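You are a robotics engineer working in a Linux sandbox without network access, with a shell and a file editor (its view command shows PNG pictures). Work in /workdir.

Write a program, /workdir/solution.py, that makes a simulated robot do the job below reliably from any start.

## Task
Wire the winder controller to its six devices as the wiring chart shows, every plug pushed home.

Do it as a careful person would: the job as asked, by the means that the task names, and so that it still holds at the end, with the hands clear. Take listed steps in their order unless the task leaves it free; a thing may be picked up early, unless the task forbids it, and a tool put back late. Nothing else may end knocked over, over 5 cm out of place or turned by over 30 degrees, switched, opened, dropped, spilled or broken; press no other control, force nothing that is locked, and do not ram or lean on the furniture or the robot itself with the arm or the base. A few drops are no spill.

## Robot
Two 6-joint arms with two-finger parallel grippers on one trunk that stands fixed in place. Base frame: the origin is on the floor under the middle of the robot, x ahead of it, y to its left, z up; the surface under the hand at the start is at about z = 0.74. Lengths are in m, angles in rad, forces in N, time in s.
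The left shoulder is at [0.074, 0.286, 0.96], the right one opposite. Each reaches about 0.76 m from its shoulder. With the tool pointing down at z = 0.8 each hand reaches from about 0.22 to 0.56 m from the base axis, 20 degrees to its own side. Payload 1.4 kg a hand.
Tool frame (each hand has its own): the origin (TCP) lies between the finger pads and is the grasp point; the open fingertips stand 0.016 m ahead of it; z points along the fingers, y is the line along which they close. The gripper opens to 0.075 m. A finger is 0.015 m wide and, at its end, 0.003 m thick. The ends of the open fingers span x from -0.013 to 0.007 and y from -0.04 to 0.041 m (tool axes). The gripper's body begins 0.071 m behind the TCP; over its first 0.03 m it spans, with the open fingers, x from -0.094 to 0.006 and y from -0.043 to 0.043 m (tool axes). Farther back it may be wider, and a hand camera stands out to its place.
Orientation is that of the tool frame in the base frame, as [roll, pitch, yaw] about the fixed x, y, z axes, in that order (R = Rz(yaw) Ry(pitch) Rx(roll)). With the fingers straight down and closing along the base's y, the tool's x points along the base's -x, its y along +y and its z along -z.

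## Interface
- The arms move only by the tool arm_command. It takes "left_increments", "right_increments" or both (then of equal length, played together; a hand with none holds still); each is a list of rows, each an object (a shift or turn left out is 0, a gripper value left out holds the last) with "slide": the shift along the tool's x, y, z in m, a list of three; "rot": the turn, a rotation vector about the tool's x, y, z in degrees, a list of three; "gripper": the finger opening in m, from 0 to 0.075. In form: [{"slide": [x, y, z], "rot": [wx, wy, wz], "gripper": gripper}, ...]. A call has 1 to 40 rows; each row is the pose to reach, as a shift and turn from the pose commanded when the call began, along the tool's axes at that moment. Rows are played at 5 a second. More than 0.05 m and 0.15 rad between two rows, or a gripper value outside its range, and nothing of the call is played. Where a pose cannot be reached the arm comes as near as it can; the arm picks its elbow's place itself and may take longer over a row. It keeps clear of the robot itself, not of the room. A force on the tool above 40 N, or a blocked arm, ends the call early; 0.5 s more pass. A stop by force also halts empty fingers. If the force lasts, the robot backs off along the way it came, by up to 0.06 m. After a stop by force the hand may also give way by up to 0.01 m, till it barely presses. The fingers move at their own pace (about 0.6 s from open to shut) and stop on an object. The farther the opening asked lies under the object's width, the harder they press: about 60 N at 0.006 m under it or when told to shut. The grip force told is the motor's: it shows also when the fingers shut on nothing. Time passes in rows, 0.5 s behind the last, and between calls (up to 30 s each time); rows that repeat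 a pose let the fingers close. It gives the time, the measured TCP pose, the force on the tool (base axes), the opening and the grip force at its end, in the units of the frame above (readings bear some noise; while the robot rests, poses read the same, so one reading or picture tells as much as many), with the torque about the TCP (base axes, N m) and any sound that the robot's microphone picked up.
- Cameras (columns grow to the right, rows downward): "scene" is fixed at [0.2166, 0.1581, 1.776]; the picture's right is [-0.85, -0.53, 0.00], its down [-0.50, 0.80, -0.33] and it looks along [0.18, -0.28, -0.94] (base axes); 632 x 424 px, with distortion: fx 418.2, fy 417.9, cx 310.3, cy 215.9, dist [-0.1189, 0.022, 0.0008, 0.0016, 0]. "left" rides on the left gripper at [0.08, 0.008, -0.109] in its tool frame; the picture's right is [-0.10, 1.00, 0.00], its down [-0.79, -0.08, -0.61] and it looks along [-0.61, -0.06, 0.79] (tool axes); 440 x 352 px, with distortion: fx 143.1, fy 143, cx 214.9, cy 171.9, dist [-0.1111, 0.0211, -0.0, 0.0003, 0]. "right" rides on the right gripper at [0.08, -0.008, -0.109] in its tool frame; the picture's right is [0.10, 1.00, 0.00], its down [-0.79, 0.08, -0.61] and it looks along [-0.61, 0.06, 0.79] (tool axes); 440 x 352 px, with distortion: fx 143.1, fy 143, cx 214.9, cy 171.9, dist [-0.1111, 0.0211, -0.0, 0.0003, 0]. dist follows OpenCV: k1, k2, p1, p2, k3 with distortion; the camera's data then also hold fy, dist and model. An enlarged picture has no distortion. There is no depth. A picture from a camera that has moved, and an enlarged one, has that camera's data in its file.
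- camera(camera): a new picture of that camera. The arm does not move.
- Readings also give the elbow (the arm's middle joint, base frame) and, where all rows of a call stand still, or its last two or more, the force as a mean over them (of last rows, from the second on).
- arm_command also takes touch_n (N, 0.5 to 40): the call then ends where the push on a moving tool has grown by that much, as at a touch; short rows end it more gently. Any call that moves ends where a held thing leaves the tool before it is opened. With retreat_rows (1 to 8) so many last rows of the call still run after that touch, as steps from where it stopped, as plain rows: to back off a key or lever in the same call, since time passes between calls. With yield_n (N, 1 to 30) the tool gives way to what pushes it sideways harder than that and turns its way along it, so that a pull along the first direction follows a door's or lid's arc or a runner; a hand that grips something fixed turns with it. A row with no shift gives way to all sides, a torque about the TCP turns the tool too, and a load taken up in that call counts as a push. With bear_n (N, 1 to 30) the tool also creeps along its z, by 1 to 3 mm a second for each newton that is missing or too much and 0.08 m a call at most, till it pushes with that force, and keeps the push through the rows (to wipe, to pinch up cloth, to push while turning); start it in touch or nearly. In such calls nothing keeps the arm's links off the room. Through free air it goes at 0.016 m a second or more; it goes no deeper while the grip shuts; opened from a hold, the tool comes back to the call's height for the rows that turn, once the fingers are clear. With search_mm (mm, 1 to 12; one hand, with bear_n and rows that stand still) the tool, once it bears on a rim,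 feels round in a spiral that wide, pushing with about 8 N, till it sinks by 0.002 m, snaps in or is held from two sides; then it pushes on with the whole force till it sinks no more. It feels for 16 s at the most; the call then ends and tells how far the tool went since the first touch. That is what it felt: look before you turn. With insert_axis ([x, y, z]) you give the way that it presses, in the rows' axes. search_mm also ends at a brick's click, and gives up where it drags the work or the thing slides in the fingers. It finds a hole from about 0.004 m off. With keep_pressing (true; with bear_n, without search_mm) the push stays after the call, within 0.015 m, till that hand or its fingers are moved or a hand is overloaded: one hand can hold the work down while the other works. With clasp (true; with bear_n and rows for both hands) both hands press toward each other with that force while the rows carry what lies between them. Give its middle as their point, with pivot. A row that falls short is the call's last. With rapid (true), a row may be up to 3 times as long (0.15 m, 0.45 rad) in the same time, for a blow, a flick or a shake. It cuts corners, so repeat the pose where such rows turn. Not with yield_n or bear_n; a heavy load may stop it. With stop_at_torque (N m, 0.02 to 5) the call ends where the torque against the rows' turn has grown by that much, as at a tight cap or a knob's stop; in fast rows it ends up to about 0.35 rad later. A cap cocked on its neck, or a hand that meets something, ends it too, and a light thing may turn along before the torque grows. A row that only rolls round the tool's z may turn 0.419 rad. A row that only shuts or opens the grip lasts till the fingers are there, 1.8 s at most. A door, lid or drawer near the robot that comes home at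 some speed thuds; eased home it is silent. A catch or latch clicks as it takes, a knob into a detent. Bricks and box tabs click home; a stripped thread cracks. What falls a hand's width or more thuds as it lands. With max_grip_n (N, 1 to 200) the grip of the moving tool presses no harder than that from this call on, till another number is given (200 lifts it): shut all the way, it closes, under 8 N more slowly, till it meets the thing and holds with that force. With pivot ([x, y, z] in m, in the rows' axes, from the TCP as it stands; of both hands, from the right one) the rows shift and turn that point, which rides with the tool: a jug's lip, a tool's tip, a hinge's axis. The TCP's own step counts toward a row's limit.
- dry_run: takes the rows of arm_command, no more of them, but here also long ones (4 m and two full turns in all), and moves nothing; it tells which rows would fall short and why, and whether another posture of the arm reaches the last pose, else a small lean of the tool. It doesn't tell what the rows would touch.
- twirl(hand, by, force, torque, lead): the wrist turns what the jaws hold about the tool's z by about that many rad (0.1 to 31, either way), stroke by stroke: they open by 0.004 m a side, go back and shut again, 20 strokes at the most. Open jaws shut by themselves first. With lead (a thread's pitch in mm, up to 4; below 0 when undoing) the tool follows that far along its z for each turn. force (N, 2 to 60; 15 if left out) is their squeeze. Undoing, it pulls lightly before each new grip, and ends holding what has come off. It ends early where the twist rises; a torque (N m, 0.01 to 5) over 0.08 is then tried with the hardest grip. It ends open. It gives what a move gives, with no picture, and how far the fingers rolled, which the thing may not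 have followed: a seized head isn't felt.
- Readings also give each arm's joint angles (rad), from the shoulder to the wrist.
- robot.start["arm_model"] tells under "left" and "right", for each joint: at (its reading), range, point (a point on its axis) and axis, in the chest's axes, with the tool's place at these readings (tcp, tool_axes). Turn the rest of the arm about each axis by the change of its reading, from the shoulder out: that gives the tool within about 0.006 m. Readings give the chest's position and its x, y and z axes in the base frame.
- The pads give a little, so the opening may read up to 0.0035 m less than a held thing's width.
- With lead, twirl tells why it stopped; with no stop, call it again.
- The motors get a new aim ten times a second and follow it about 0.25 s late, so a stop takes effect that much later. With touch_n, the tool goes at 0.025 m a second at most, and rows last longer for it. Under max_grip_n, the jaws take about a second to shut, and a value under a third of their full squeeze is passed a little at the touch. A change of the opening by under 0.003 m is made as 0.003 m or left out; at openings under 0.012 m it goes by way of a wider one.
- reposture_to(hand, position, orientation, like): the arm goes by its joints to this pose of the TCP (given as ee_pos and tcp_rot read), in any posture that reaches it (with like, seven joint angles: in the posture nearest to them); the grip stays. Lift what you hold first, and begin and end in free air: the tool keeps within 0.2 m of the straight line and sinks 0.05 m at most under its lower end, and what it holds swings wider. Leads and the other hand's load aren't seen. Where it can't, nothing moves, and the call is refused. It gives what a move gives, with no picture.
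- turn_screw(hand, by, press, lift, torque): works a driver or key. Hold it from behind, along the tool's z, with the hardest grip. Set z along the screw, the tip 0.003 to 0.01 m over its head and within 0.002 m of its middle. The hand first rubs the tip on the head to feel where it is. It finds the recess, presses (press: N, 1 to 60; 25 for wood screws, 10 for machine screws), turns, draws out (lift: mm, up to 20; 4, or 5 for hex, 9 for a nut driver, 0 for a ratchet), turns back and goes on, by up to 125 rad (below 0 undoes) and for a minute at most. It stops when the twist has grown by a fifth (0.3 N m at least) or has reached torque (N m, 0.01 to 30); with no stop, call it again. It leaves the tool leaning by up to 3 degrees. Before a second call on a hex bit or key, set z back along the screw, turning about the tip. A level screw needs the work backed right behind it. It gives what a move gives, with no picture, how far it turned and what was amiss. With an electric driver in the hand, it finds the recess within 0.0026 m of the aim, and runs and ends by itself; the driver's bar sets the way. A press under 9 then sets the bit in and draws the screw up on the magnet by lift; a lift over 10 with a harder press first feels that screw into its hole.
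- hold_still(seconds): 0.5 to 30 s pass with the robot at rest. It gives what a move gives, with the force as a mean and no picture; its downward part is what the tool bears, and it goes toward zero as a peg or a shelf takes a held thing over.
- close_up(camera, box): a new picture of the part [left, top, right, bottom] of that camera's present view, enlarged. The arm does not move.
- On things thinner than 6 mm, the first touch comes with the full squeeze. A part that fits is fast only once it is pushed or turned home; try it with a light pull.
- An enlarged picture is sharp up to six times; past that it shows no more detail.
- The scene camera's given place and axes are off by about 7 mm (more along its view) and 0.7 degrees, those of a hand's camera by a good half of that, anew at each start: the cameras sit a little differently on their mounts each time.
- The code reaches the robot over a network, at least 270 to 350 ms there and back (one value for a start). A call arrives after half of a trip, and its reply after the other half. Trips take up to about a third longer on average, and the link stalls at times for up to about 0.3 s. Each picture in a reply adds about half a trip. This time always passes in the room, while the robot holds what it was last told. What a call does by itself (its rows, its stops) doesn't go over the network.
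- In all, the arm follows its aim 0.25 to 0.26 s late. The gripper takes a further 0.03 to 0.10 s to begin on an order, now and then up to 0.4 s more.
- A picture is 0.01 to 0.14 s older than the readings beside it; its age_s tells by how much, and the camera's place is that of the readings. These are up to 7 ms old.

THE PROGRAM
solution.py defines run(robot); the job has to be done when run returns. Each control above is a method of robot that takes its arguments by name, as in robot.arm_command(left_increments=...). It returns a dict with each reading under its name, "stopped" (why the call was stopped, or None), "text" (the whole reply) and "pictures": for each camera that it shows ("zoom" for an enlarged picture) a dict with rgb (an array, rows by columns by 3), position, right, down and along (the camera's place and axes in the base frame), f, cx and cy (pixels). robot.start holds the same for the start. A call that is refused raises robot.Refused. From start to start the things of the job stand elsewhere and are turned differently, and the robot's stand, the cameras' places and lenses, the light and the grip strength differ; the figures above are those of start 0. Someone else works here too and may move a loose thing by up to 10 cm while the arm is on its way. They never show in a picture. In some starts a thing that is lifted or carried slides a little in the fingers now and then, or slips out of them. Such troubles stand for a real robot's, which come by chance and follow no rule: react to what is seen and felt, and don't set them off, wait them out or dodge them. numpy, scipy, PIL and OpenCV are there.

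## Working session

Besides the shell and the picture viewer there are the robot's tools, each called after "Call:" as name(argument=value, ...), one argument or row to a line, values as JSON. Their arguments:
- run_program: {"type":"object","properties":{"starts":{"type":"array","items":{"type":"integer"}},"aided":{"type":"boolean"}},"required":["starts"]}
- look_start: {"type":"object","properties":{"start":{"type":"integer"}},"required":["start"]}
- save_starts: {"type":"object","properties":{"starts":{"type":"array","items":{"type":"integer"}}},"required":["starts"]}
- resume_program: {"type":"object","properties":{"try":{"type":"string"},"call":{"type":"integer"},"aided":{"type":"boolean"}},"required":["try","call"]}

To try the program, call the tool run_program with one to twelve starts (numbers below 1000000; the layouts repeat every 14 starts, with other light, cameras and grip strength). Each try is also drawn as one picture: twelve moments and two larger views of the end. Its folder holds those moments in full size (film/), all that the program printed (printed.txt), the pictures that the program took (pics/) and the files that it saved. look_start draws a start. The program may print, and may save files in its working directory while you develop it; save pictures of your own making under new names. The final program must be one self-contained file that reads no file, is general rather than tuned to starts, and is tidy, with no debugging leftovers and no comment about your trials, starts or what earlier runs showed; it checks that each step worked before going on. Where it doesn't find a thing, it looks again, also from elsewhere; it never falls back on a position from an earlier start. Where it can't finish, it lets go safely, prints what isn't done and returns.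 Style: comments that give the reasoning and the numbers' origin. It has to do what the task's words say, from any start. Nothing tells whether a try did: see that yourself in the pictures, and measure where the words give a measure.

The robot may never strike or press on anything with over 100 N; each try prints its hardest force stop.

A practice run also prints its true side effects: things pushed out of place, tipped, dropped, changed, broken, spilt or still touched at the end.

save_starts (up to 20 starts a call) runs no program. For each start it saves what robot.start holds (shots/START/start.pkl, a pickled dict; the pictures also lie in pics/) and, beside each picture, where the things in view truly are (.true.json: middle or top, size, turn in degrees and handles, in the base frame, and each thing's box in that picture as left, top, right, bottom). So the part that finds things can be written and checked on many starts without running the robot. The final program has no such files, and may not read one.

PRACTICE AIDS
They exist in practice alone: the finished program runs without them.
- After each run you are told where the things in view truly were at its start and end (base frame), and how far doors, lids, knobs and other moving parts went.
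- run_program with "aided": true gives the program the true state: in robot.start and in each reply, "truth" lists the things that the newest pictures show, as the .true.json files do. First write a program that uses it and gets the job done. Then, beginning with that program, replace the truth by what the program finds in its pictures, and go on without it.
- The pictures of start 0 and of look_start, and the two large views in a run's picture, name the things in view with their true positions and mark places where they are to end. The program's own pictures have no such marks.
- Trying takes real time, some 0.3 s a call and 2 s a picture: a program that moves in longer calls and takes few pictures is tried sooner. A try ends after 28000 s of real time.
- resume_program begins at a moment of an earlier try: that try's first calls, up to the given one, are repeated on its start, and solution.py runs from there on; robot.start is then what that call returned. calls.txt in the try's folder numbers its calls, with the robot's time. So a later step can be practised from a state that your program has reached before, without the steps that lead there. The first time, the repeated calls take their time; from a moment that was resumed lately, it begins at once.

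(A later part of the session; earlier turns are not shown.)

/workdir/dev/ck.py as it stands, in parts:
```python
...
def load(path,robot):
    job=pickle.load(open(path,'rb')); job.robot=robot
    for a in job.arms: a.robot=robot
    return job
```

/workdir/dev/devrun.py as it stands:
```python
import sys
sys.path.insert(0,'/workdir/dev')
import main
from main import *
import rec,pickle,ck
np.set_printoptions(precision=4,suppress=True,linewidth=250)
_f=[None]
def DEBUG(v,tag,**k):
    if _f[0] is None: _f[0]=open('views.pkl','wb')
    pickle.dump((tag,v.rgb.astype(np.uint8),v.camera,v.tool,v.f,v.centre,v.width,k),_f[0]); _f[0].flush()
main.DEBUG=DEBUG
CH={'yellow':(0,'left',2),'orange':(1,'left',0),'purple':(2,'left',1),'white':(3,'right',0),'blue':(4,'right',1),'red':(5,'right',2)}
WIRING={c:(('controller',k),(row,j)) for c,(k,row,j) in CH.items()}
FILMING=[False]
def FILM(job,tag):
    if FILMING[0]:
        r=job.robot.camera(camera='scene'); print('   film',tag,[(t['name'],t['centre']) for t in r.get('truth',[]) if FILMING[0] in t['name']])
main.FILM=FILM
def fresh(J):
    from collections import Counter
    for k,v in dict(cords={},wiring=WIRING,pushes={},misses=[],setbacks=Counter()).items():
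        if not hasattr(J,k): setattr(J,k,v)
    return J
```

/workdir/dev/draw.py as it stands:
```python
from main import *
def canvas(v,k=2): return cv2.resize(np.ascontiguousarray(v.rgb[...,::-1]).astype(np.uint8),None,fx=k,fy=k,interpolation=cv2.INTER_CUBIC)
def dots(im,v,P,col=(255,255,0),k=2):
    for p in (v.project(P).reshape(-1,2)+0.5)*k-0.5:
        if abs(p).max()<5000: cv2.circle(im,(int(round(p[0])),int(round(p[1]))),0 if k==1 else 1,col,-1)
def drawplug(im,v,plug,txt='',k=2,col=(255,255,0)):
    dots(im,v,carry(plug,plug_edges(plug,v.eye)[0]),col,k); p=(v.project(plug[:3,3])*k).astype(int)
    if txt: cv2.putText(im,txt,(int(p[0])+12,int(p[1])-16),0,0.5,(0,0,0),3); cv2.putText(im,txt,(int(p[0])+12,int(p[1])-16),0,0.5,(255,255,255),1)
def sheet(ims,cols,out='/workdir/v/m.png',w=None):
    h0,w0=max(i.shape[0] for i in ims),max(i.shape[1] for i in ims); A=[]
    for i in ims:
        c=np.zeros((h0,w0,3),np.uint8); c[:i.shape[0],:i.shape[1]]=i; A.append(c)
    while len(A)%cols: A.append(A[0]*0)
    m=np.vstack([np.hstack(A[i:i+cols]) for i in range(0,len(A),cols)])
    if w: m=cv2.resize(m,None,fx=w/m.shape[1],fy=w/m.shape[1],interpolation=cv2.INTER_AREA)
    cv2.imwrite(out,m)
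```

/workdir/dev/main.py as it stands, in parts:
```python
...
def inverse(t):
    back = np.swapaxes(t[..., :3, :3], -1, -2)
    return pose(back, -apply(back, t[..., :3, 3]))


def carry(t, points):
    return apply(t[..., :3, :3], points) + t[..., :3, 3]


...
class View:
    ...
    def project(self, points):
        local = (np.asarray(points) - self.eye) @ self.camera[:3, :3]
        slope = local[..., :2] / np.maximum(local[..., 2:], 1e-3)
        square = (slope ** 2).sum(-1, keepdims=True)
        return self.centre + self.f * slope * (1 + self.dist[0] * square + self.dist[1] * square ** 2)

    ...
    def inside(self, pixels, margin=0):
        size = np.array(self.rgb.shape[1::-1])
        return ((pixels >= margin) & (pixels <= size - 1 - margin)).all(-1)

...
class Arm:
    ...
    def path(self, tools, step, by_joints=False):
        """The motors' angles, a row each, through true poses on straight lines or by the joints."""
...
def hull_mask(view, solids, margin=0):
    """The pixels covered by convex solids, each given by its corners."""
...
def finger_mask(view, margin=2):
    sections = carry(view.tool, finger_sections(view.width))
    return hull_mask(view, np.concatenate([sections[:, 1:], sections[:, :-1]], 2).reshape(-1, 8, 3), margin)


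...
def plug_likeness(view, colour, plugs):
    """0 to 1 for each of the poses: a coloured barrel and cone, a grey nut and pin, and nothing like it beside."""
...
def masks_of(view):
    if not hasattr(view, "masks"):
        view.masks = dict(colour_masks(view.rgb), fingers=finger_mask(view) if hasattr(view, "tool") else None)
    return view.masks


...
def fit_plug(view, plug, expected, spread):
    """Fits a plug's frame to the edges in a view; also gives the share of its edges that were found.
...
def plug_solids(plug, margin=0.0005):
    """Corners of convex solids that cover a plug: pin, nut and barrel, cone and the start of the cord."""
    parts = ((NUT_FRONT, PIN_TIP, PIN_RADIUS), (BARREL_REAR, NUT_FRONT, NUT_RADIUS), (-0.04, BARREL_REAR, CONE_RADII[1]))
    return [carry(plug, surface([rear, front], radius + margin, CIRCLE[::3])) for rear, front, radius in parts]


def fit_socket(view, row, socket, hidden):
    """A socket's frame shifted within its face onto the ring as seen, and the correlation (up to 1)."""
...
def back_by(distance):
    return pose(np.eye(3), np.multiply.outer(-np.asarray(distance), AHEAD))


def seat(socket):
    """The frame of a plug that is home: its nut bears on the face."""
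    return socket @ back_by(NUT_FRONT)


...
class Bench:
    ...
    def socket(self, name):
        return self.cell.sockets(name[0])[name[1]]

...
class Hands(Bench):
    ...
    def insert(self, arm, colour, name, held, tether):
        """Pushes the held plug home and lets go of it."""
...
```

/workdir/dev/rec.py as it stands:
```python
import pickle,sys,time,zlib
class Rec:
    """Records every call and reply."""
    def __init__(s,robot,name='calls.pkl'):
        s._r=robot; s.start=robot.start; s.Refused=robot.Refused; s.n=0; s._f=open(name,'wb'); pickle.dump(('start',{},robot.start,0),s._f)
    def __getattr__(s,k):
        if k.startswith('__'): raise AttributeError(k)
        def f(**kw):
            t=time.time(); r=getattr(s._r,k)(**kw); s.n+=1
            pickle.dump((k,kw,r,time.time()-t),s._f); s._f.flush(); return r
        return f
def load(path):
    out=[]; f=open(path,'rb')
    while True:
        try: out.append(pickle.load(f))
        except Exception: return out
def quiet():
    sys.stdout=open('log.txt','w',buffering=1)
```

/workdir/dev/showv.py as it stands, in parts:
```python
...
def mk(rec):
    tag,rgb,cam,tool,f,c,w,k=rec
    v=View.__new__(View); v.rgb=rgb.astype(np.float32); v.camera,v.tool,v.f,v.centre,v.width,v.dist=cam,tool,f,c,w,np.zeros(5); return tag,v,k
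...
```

View /workdir/v/m.png

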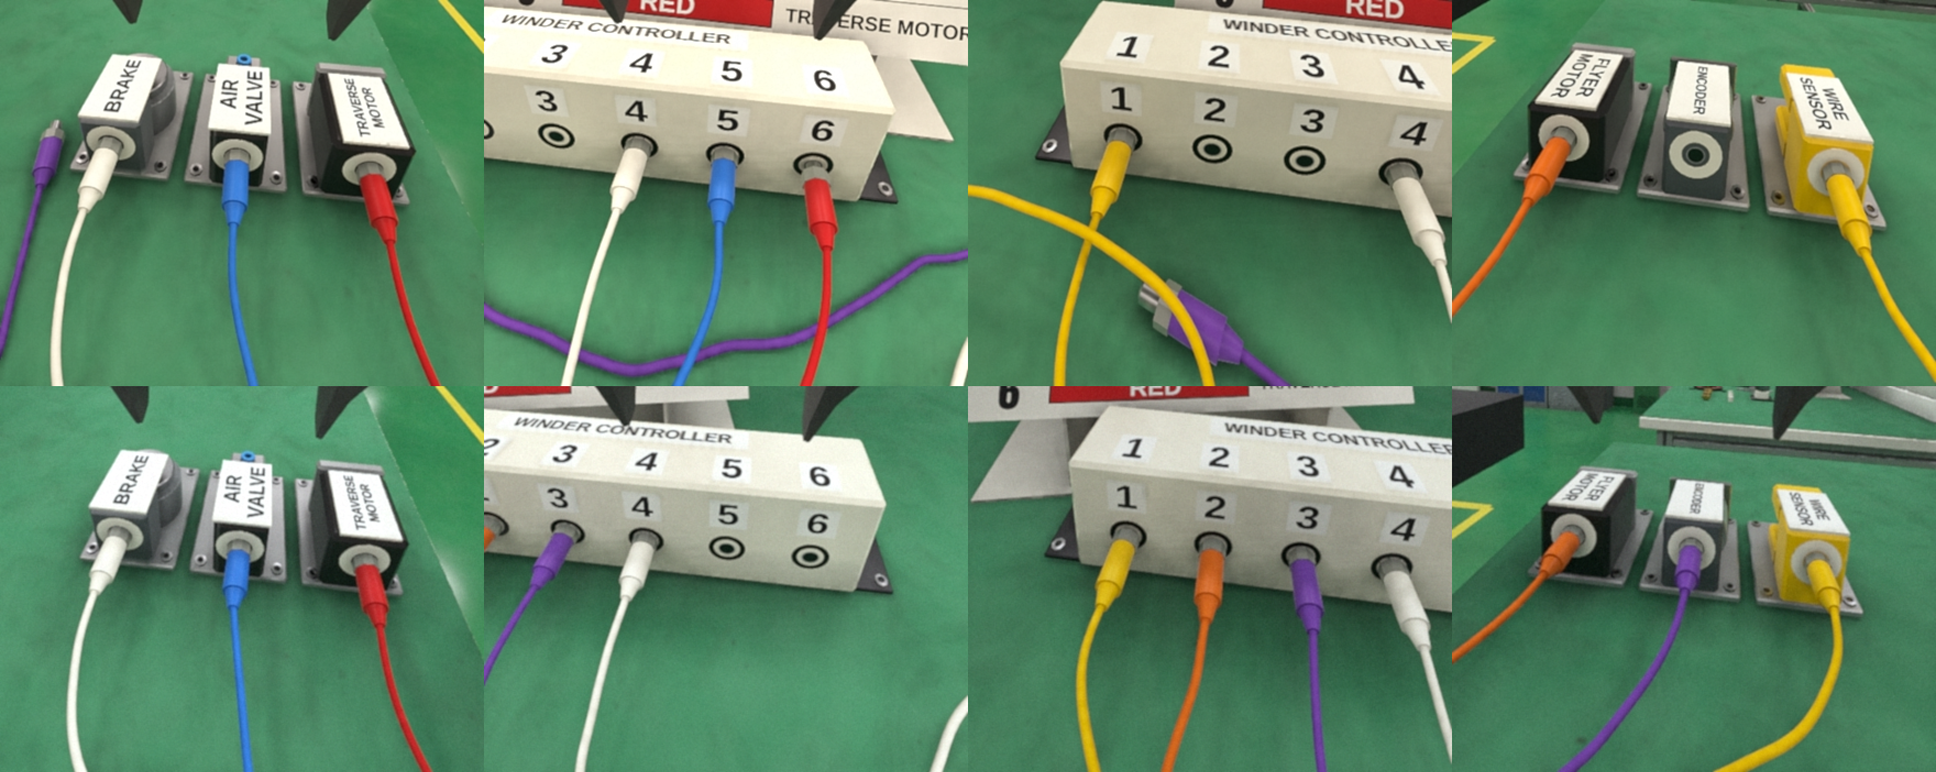

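```bash
cd /workdir; cat > dev/t45.py <<'E'
import sys; sys.path.insert(0,'/workdir/dev')
from devrun import *
from showv import mk
import time
for run in ('020_start0','020_start5'):
    J=ck.load(f'runs/{run}/s23.ck',None)
    for r in rec.load(f'runs/{run}/views.pkl'):
        if r[0]!='inspect': continue
        v=mk(r)[1]; masks_of(v)
        for colour,names in WIRING.items():
            for name in names:
                S=J.socket(name)
                if not v.inside(v.project(carry(S,[[0,0,0],[-0.05,0,0]])),25).all(): continue
                t=time.time()
                seen,score=fit_socket(v,name[0],S,finger_mask(v)|hull_mask(v,plug_solids(seat(S),0.001)+plug_solids(seat(S)@back_by(0.008),0.001),1))
                plugs=seat(seen)@back_by(np.arange(-0.003,0.0131,0.001)); like=plug_likeness(v,colour,plugs)
                start=plugs[like>0.97*like.max()].mean(0)
                p,share=fit_plug(v,start,seat(seen),np.array([0.01,0.0004,0.0004,0.02,0.02]))
                print(run,name,colour,name in J.seated,'sock',np.round((inverse(S)@seen)[1:3,3]*1000,1),f'{score:.2f} like {like.max():.2f} at {(inverse(seat(seen))@start)[0,3]*1000:.1f} fit',np.round((inverse(seat(seen))@p)[:3,3]*1000,1),f'{share:.2f} {time.time()-t:.2f}s')
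E
python3 dev/t45.py
```

```text
020_start0 ('right', 0) white True sock [0.8 2.2] 0.97 like 1.00 at -1.0 fit [-1.1 -0.3 -0.2] 0.69 0.03s
020_start0 ('right', 1) blue True sock [1.4 2. ] 0.85 like 1.00 at -0.5 fit [-0.1 -0.2 -0. ] 0.62 0.03s
020_start0 ('right', 2) red True sock [2.6 1.2] 0.96 like 1.00 at -0.5 fit [ 0.2 -0.1 -0. ] 0.73 0.03s
020_start0 ('controller', 2) purple False sock [-0.6  2.8] 0.95 like 0.00 at nan fit [nan nan nan] 0.00 0.02s
020_start0 ('controller', 3) white True sock [-0.2  2.6] 0.95 like 1.00 at -0.3 fit [0.5 0.5 0.3] 0.70 0.03s
020_start0 ('controller', 4) blue True sock [0.4 2.2] 0.94 like 1.00 at -1.5 fit [1.1 0.1 0.1] 0.56 0.03s
020_start0 ('controller', 5) red True sock [1. 2.] 0.95 like 1.00 at -5.8 fit [-6.1 -0.2 -0.1] 0.83 0.03s
020_start0 ('controller', 0) yellow True sock [-0.8  6. ] 0.92 like 1.00 at 0.7 fit [1.3 0.  0.1] 0.63 0.03s
020_start0 ('controller', 1) orange False sock [0.2 6. ] 0.93 like 0.00 at nan fit [nan nan nan] 0.00 0.02s
020_start0 ('controller', 2) purple False sock [1.6 6. ] 0.94 like 0.00 at nan fit [nan nan nan] 0.00 0.02s
020_start0 ('left', 2) yellow True sock [-0.2  3.6] 0.94 like 0.64 at 0.7 fit [ 0.2  0.4 -0.1] 0.65 0.03s
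020_start0 ('left', 0) orange True sock [-2.6  3.6] 0.98 like 1.00 at 1.0 fit [ 0.6 -0.1 -0. ] 0.70 0.03s
020_start0 ('left', 1) purple False sock [-1.   3.4] 0.99 like 0.00 at nan fit [nan nan nan] 0.00 0.02s
020_start5 ('right', 0) white True sock [-0.8  0.2] 0.93 like 1.00 at -0.5 fit [-0.3 -0.4 -0.1] 0.72 0.03s
020_start5 ('right', 1) blue True sock [-0.4  0.4] 0.92 like 1.00 at 0.0 fit [0.1 0.2 0. ] 0.80 0.03s
020_start5 ('right', 2) red True sock [0.4 0.6] 0.97 like 1.00 at -0.5 fit [-0.   0.1 -0. ] 0.76 0.03s
020_start5 ('controller', 2) purple True sock [-0.8 -1.8] 0.94 like 1.00 at -0.3 fit [1.1 0.2 0.1] 0.60 0.03s
020_start5 ('controller', 3) white True sock [-0.8 -1.4] 0.93 like 1.00 at -1.5 fit [1.  0.3 0.2] 0.68 0.03s
020_start5 ('controller', 4) blue False sock [-0.4 -0.8] 0.95 like 0.00 at nan fit [nan nan nan] 0.00 0.02s
020_start5 ('controller', 5) red False sock [-0.2 -0.2] 0.95 like 0.00 at nan fit [nan nan nan] 0.00 0.02s
020_start5 ('controller', 0) yellow True sock [1.4 0.8] 0.93 like 1.00 at -1.5 fit [-2.1  0.3  0.1] 0.71 0.03s
020_start5 ('controller', 1) orange True sock [1.4 0.8] 0.95 like 1.00 at 0.0 fit [-0.9  0.1  0.1] 0.60 0.03s
020_start5 ('controller', 2) purple True sock [1.6 0.8] 0.95 like 1.00 at -1.0 fit [ 1.  -0.2  0.1] 0.63 0.03s
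020_start5 ('left', 2) yellow True sock [3.  3.8] 0.87 like 0.62 at 1.0 fit [-0.4  0.5 -0.4] 0.53 0.03s
020_start5 ('left', 0) orange True sock [-0.4  3.2] 0.97 like 1.00 at 1.0 fit [-0.3  0.4  0.2] 0.53 0.03s
020_start5 ('left', 1) purple True sock [2.  3.4] 0.95 like 1.00 at -1.0 fit [-0.1  0.2  0. ] 0.54 0.03s/workdir/dev/t45.py:17: RuntimeWarning: Mean of empty slice.
  start=plugs[like>0.97*like.max()].mean(0)
numpy/_core/_methods.py:136: RuntimeWarning: invalid value encountered in divide
  ret = um.true_divide(
```

```bash
cd /workdir; python3 - <<'E'
import sys; sys.path.insert(0,'/workdir/dev')
from devrun import *
for run in ('020_start0','020_start5'):
    V=rec.load(f'runs/{run}/views.pkl'); print([(i,v[0],np.round(v[3][:3,3],2).tolist()) for i,v in enumerate(V) if v[0] in('bad grip','cord')])
E
grep -A3 "Connection blue right cost 10.0\|Connection blue right cost 34" runs/020_start5/log.txt; grep -A3 "Connection purple right cost 15.9" runs/020_start0/log.txt; grep -A4 "^Relaying" runs/020_start*/log.txt | cut -c1-200 | grep -v "np.float"
```

```text
[(88, 'bad grip', [0.32, -0.1, 0.8]), (92, 'bad grip', [0.51, -0.02, 0.78]), (103, 'cord', [0.31, -0.01, 0.8]), (106, 'cord', [0.31, -0.03, 0.8]), (110, 'bad grip', [0.3, -0.11, 0.81]), (113, 'cord', [0.36, -0.11, 0.8]), (114, 'bad grip', [0.35, -0.11, 0.76]), (117, 'cord', [0.34, -0.09, 0.8]), (125, 'bad grip', [0.57, -0.44, 0.77])]
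[(17, 'bad grip', [0.29, -0.03, 0.82]), (21, 'bad grip', [0.35, 0.06, 1.02]), (51, 'bad grip', [0.27, -0.01, 0.81]), (55, 'bad grip', [0.37, 0.05, 1.02]), (68, 'cord', [0.24, -0.04, 0.79]), (71, 'cord', [0.28, 0.02, 0.8]), (87, 'bad grip', [0.5, 0.19, 0.77]), (91, 'bad grip', [0.25, 0.01, 0.81]), (95, 'bad grip', [0.34, 0.08, 1.04]), (98, 'cord', [0.43, -0.24, 0.79]), (99, 'bad grip', [0.44, -0.23, 0.76]), (102, 'cord', [0.45, -0.2, 0.8]), (105, 'cord', [0.31, -0.08, 0.79])]
Connection blue right cost 10.0 [ 40. -22.   0.] False ('right', 1) [0.518 0.204] 82 spot [ 0.2757 -0.0155  0.7483] t 667.3
  plug [509.4 205.6 750. ] moved [-9.   1.3  3.7]
  down [0.8 1.3 6.5] short 5.5 width 24.6
TROUBLE the fingers were held up
--
Connection blue right cost 34.4 [ 40. -22.   0.] False ('right', 1) [0.517 0.204] 82 spot [ 0.2757 -0.0155  0.7483] t 696.0
  plug [513.1 204.4 747.7] moved [-3.9  0.8  1. ]
  down [-166.8 -106.7  281.7] short 280.7 width 25.0
TROUBLE the fingers were held up
Connection purple right cost 15.9 [35. -8.  0.] False ('left', 1) [ 0.572 -0.453] -74 spot [ 0.3021 -0.1805  0.7483] t 977.5
  plug [ 570.8 -456.5  750.8] moved [-1.2 -3.6  4. ]
  down [ 3.3 -1.3 13. ] short 8.7 width 24.7
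TROUBLE the fingers were held up
runs/020_start0/log.txt:Relaying yellow left cost -1.0 [0. 0. 0.] False [ 0.313  -0.0215] False 0.16599999999999998 landing [ 0.3023 -0.1605] [-0.5   -0.866] t 1008.1
runs/020_start0/log.txt-  down [-1.1  1.1 -0.7] short 0.6 width 2.3
runs/020_start0/log.txt-  lay: pose left out [ 0.307 -0.007  0.956] 0.08923391193387364
runs/020_start0/log.txt-  lay: pose left out [ 0.302 -0.161  0.956] -0.7042223892162487
runs/020_start0/log.txt-  lay: pose left out [ 0.302 -0.161  0.911] -0.5631999051487362
--
runs/020_start0/log.txt:Relaying yellow left cost 0.6 [0. 0. 0.] False [ 0.3124 -0.0399] False 0.126 landing [ 0.3023 -0.1605] [-0.5   -0.866] t 1030.1
runs/020_start0/log.txt-  down [ 0.2  0.3 -0.7] short 1.5 width 2.9
runs/020_start0/log.txt-  lay: pose left out [ 0.302 -0.161  0.916] -0.5773672998541384
runs/020_start0/log.txt-  lay: pose left out [ 0.302 -0.161  0.871] -0.4633766790437679
runs/020_start0/log.txt-checkpoint s18 after call 370
--
runs/020_start0/log.txt:Relaying yellow left cost 2.5 [10.  0.  0.] False [ 0.3426 -0.115 ] False 0.10599999999999998 landing [ 0.3779 -0.0811] [-0.5   -0.866] t 1064.0
runs/020_start0/log.txt-  down [ 9.  -3.6  6.2] short 1.6 width 0.0
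runs/020_start0/log.txt-TROUBLE the fingers shut on the wrong thing
runs/020_start0/log.txt-checkpoint s20 after call 389
--
runs/020_start0/log.txt:Relaying yellow left cost 4.7 [0. 0. 0.] False [ 0.3429 -0.0957] False 0.126 landing [ 0.3779 -0.0811] [-0.5   -0.866] t 1082.6
runs/020_start0/log.txt-  down [ 0.9  1.4 -1.8] short 1.0 width 2.5
runs/020_start0/log.txt-  lay: pose left out [ 0.342 -0.081  0.916] -0.3268066434599841
runs/020_start0/log.txt-  lay: pose left out [ 0.378 -0.081  0.916] -0.3388736556133969
runs/020_start0/log.txt-  lay: pose left out [ 0.378 -0.081  0.871] -0.025579906364004867
--
runs/020_start5/log.txt:Relaying orange left cost -1.7 [0. 0. 0.] False [ 0.245  -0.0505] False 0.126 landing [ 0.2897 -0.0957] [-0. -1.] t 392.6
runs/020_start5/log.txt-  down [-0.7  2.3 -4.3] short -2.7 width 2.3
runs/020_start5/log.txt-  lay: pose left out [ 0.239 -0.038  0.916] 0.19749019346126295
runs/020_start5/log.txt-  lay: pose left out [ 0.29  -0.096  0.916] -0.11226069399201033
runs/020_start5/log.txt-  lay: pose left out [ 0.29  -0.096  0.871] 0.10810360386124018
--
runs/020_start5/log.txt:Relaying orange left cost 0.4 [0. 0. 0.] False [0.286 0.013] False 0.14599999999999996 landing [ 0.275  -0.0755] [-0. -1.] t 536.7
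runs/020_start5/log.txt-  down [-1.1  0.5 -2.2] short -0.2 width 2.5
runs/020_start5/log.txt-  lay: pose left out [ 0.275 -0.076  0.936] -0.03215786679490473
runs/020_start5/log.txt-  lay: pose left out [ 0.275 -0.076  0.891] 0.1569746229534006
runs/020_start5/log.txt-checkpoint s13 after call 223
--
runs/020_start5/log.txt:Relaying blue right cost 0.3 [10.  0.  0.] False [ 0.4501 -0.2088] False 0.406 landing [0.3386 0.2037] [0. 1.] t 706.0
runs/020_start5/log.txt-  down [-6.8 -8.1 -1.9] short -1.4 width 6.5
runs/020_start5/log.txt-TROUBLE the fingers shut on the wrong thing
runs/020_start5/log.txt-checkpoint s20 after call 302
--
runs/020_start5/log.txt:Relaying blue right cost 2.4 [0. 0. 0.] False [ 0.4484 -0.1842] False 0.4000000000000001 landing [0.2928 0.1442] [0. 1.] t 724.0
runs/020_start5/log.txt-  down [-2.2 -0.7 -2. ] short -1.2 width 2.9
runs/020_start5/log.txt-checkpoint s21 after call 312
runs/020_start5/log.txt-    blue None
runs/020_start5/log.txt:Relaying blue left cost 3.5 [0. 0. 0.] False [ 0.3057 -0.0955] False 0.246 landing [ 0.3618 -0.3167] [ 0.5   -0.866] t 594.3
runs/020_start5/log.txt-  down [ 1.5  4.5 -5.1] short -3.0 width 2.3
runs/020_start5/log.txt-  lay: pose left out [ 0.309 -0.078  1.036] -0.5803768271469449
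runs/020_start5/log.txt-  lay: pose left out [ 0.362 -0.317  1.036] -2.7315417906629555
runs/020_start5/log.txt-  lay: pose left out [ 0.362 -0.317  0.991] -2.5384730144867844
```

```bash
cd /workdir; python3 dev/showv.py runs/020_start5/views.pkl 3 84,85,86,87,98,99 : 1800; cp v/m.png v/a.png; python3 dev/showv.py runs/020_start0/views.pkl 3 122,123,124,125,101,102 : 1800; python3 -c "
import cv2,numpy as np
cv2.imwrite('v/m.png',np.vstack([cv2.imread('v/a.png'),cv2.imread('v/m.png')]))"
```

```text
(no output)
```

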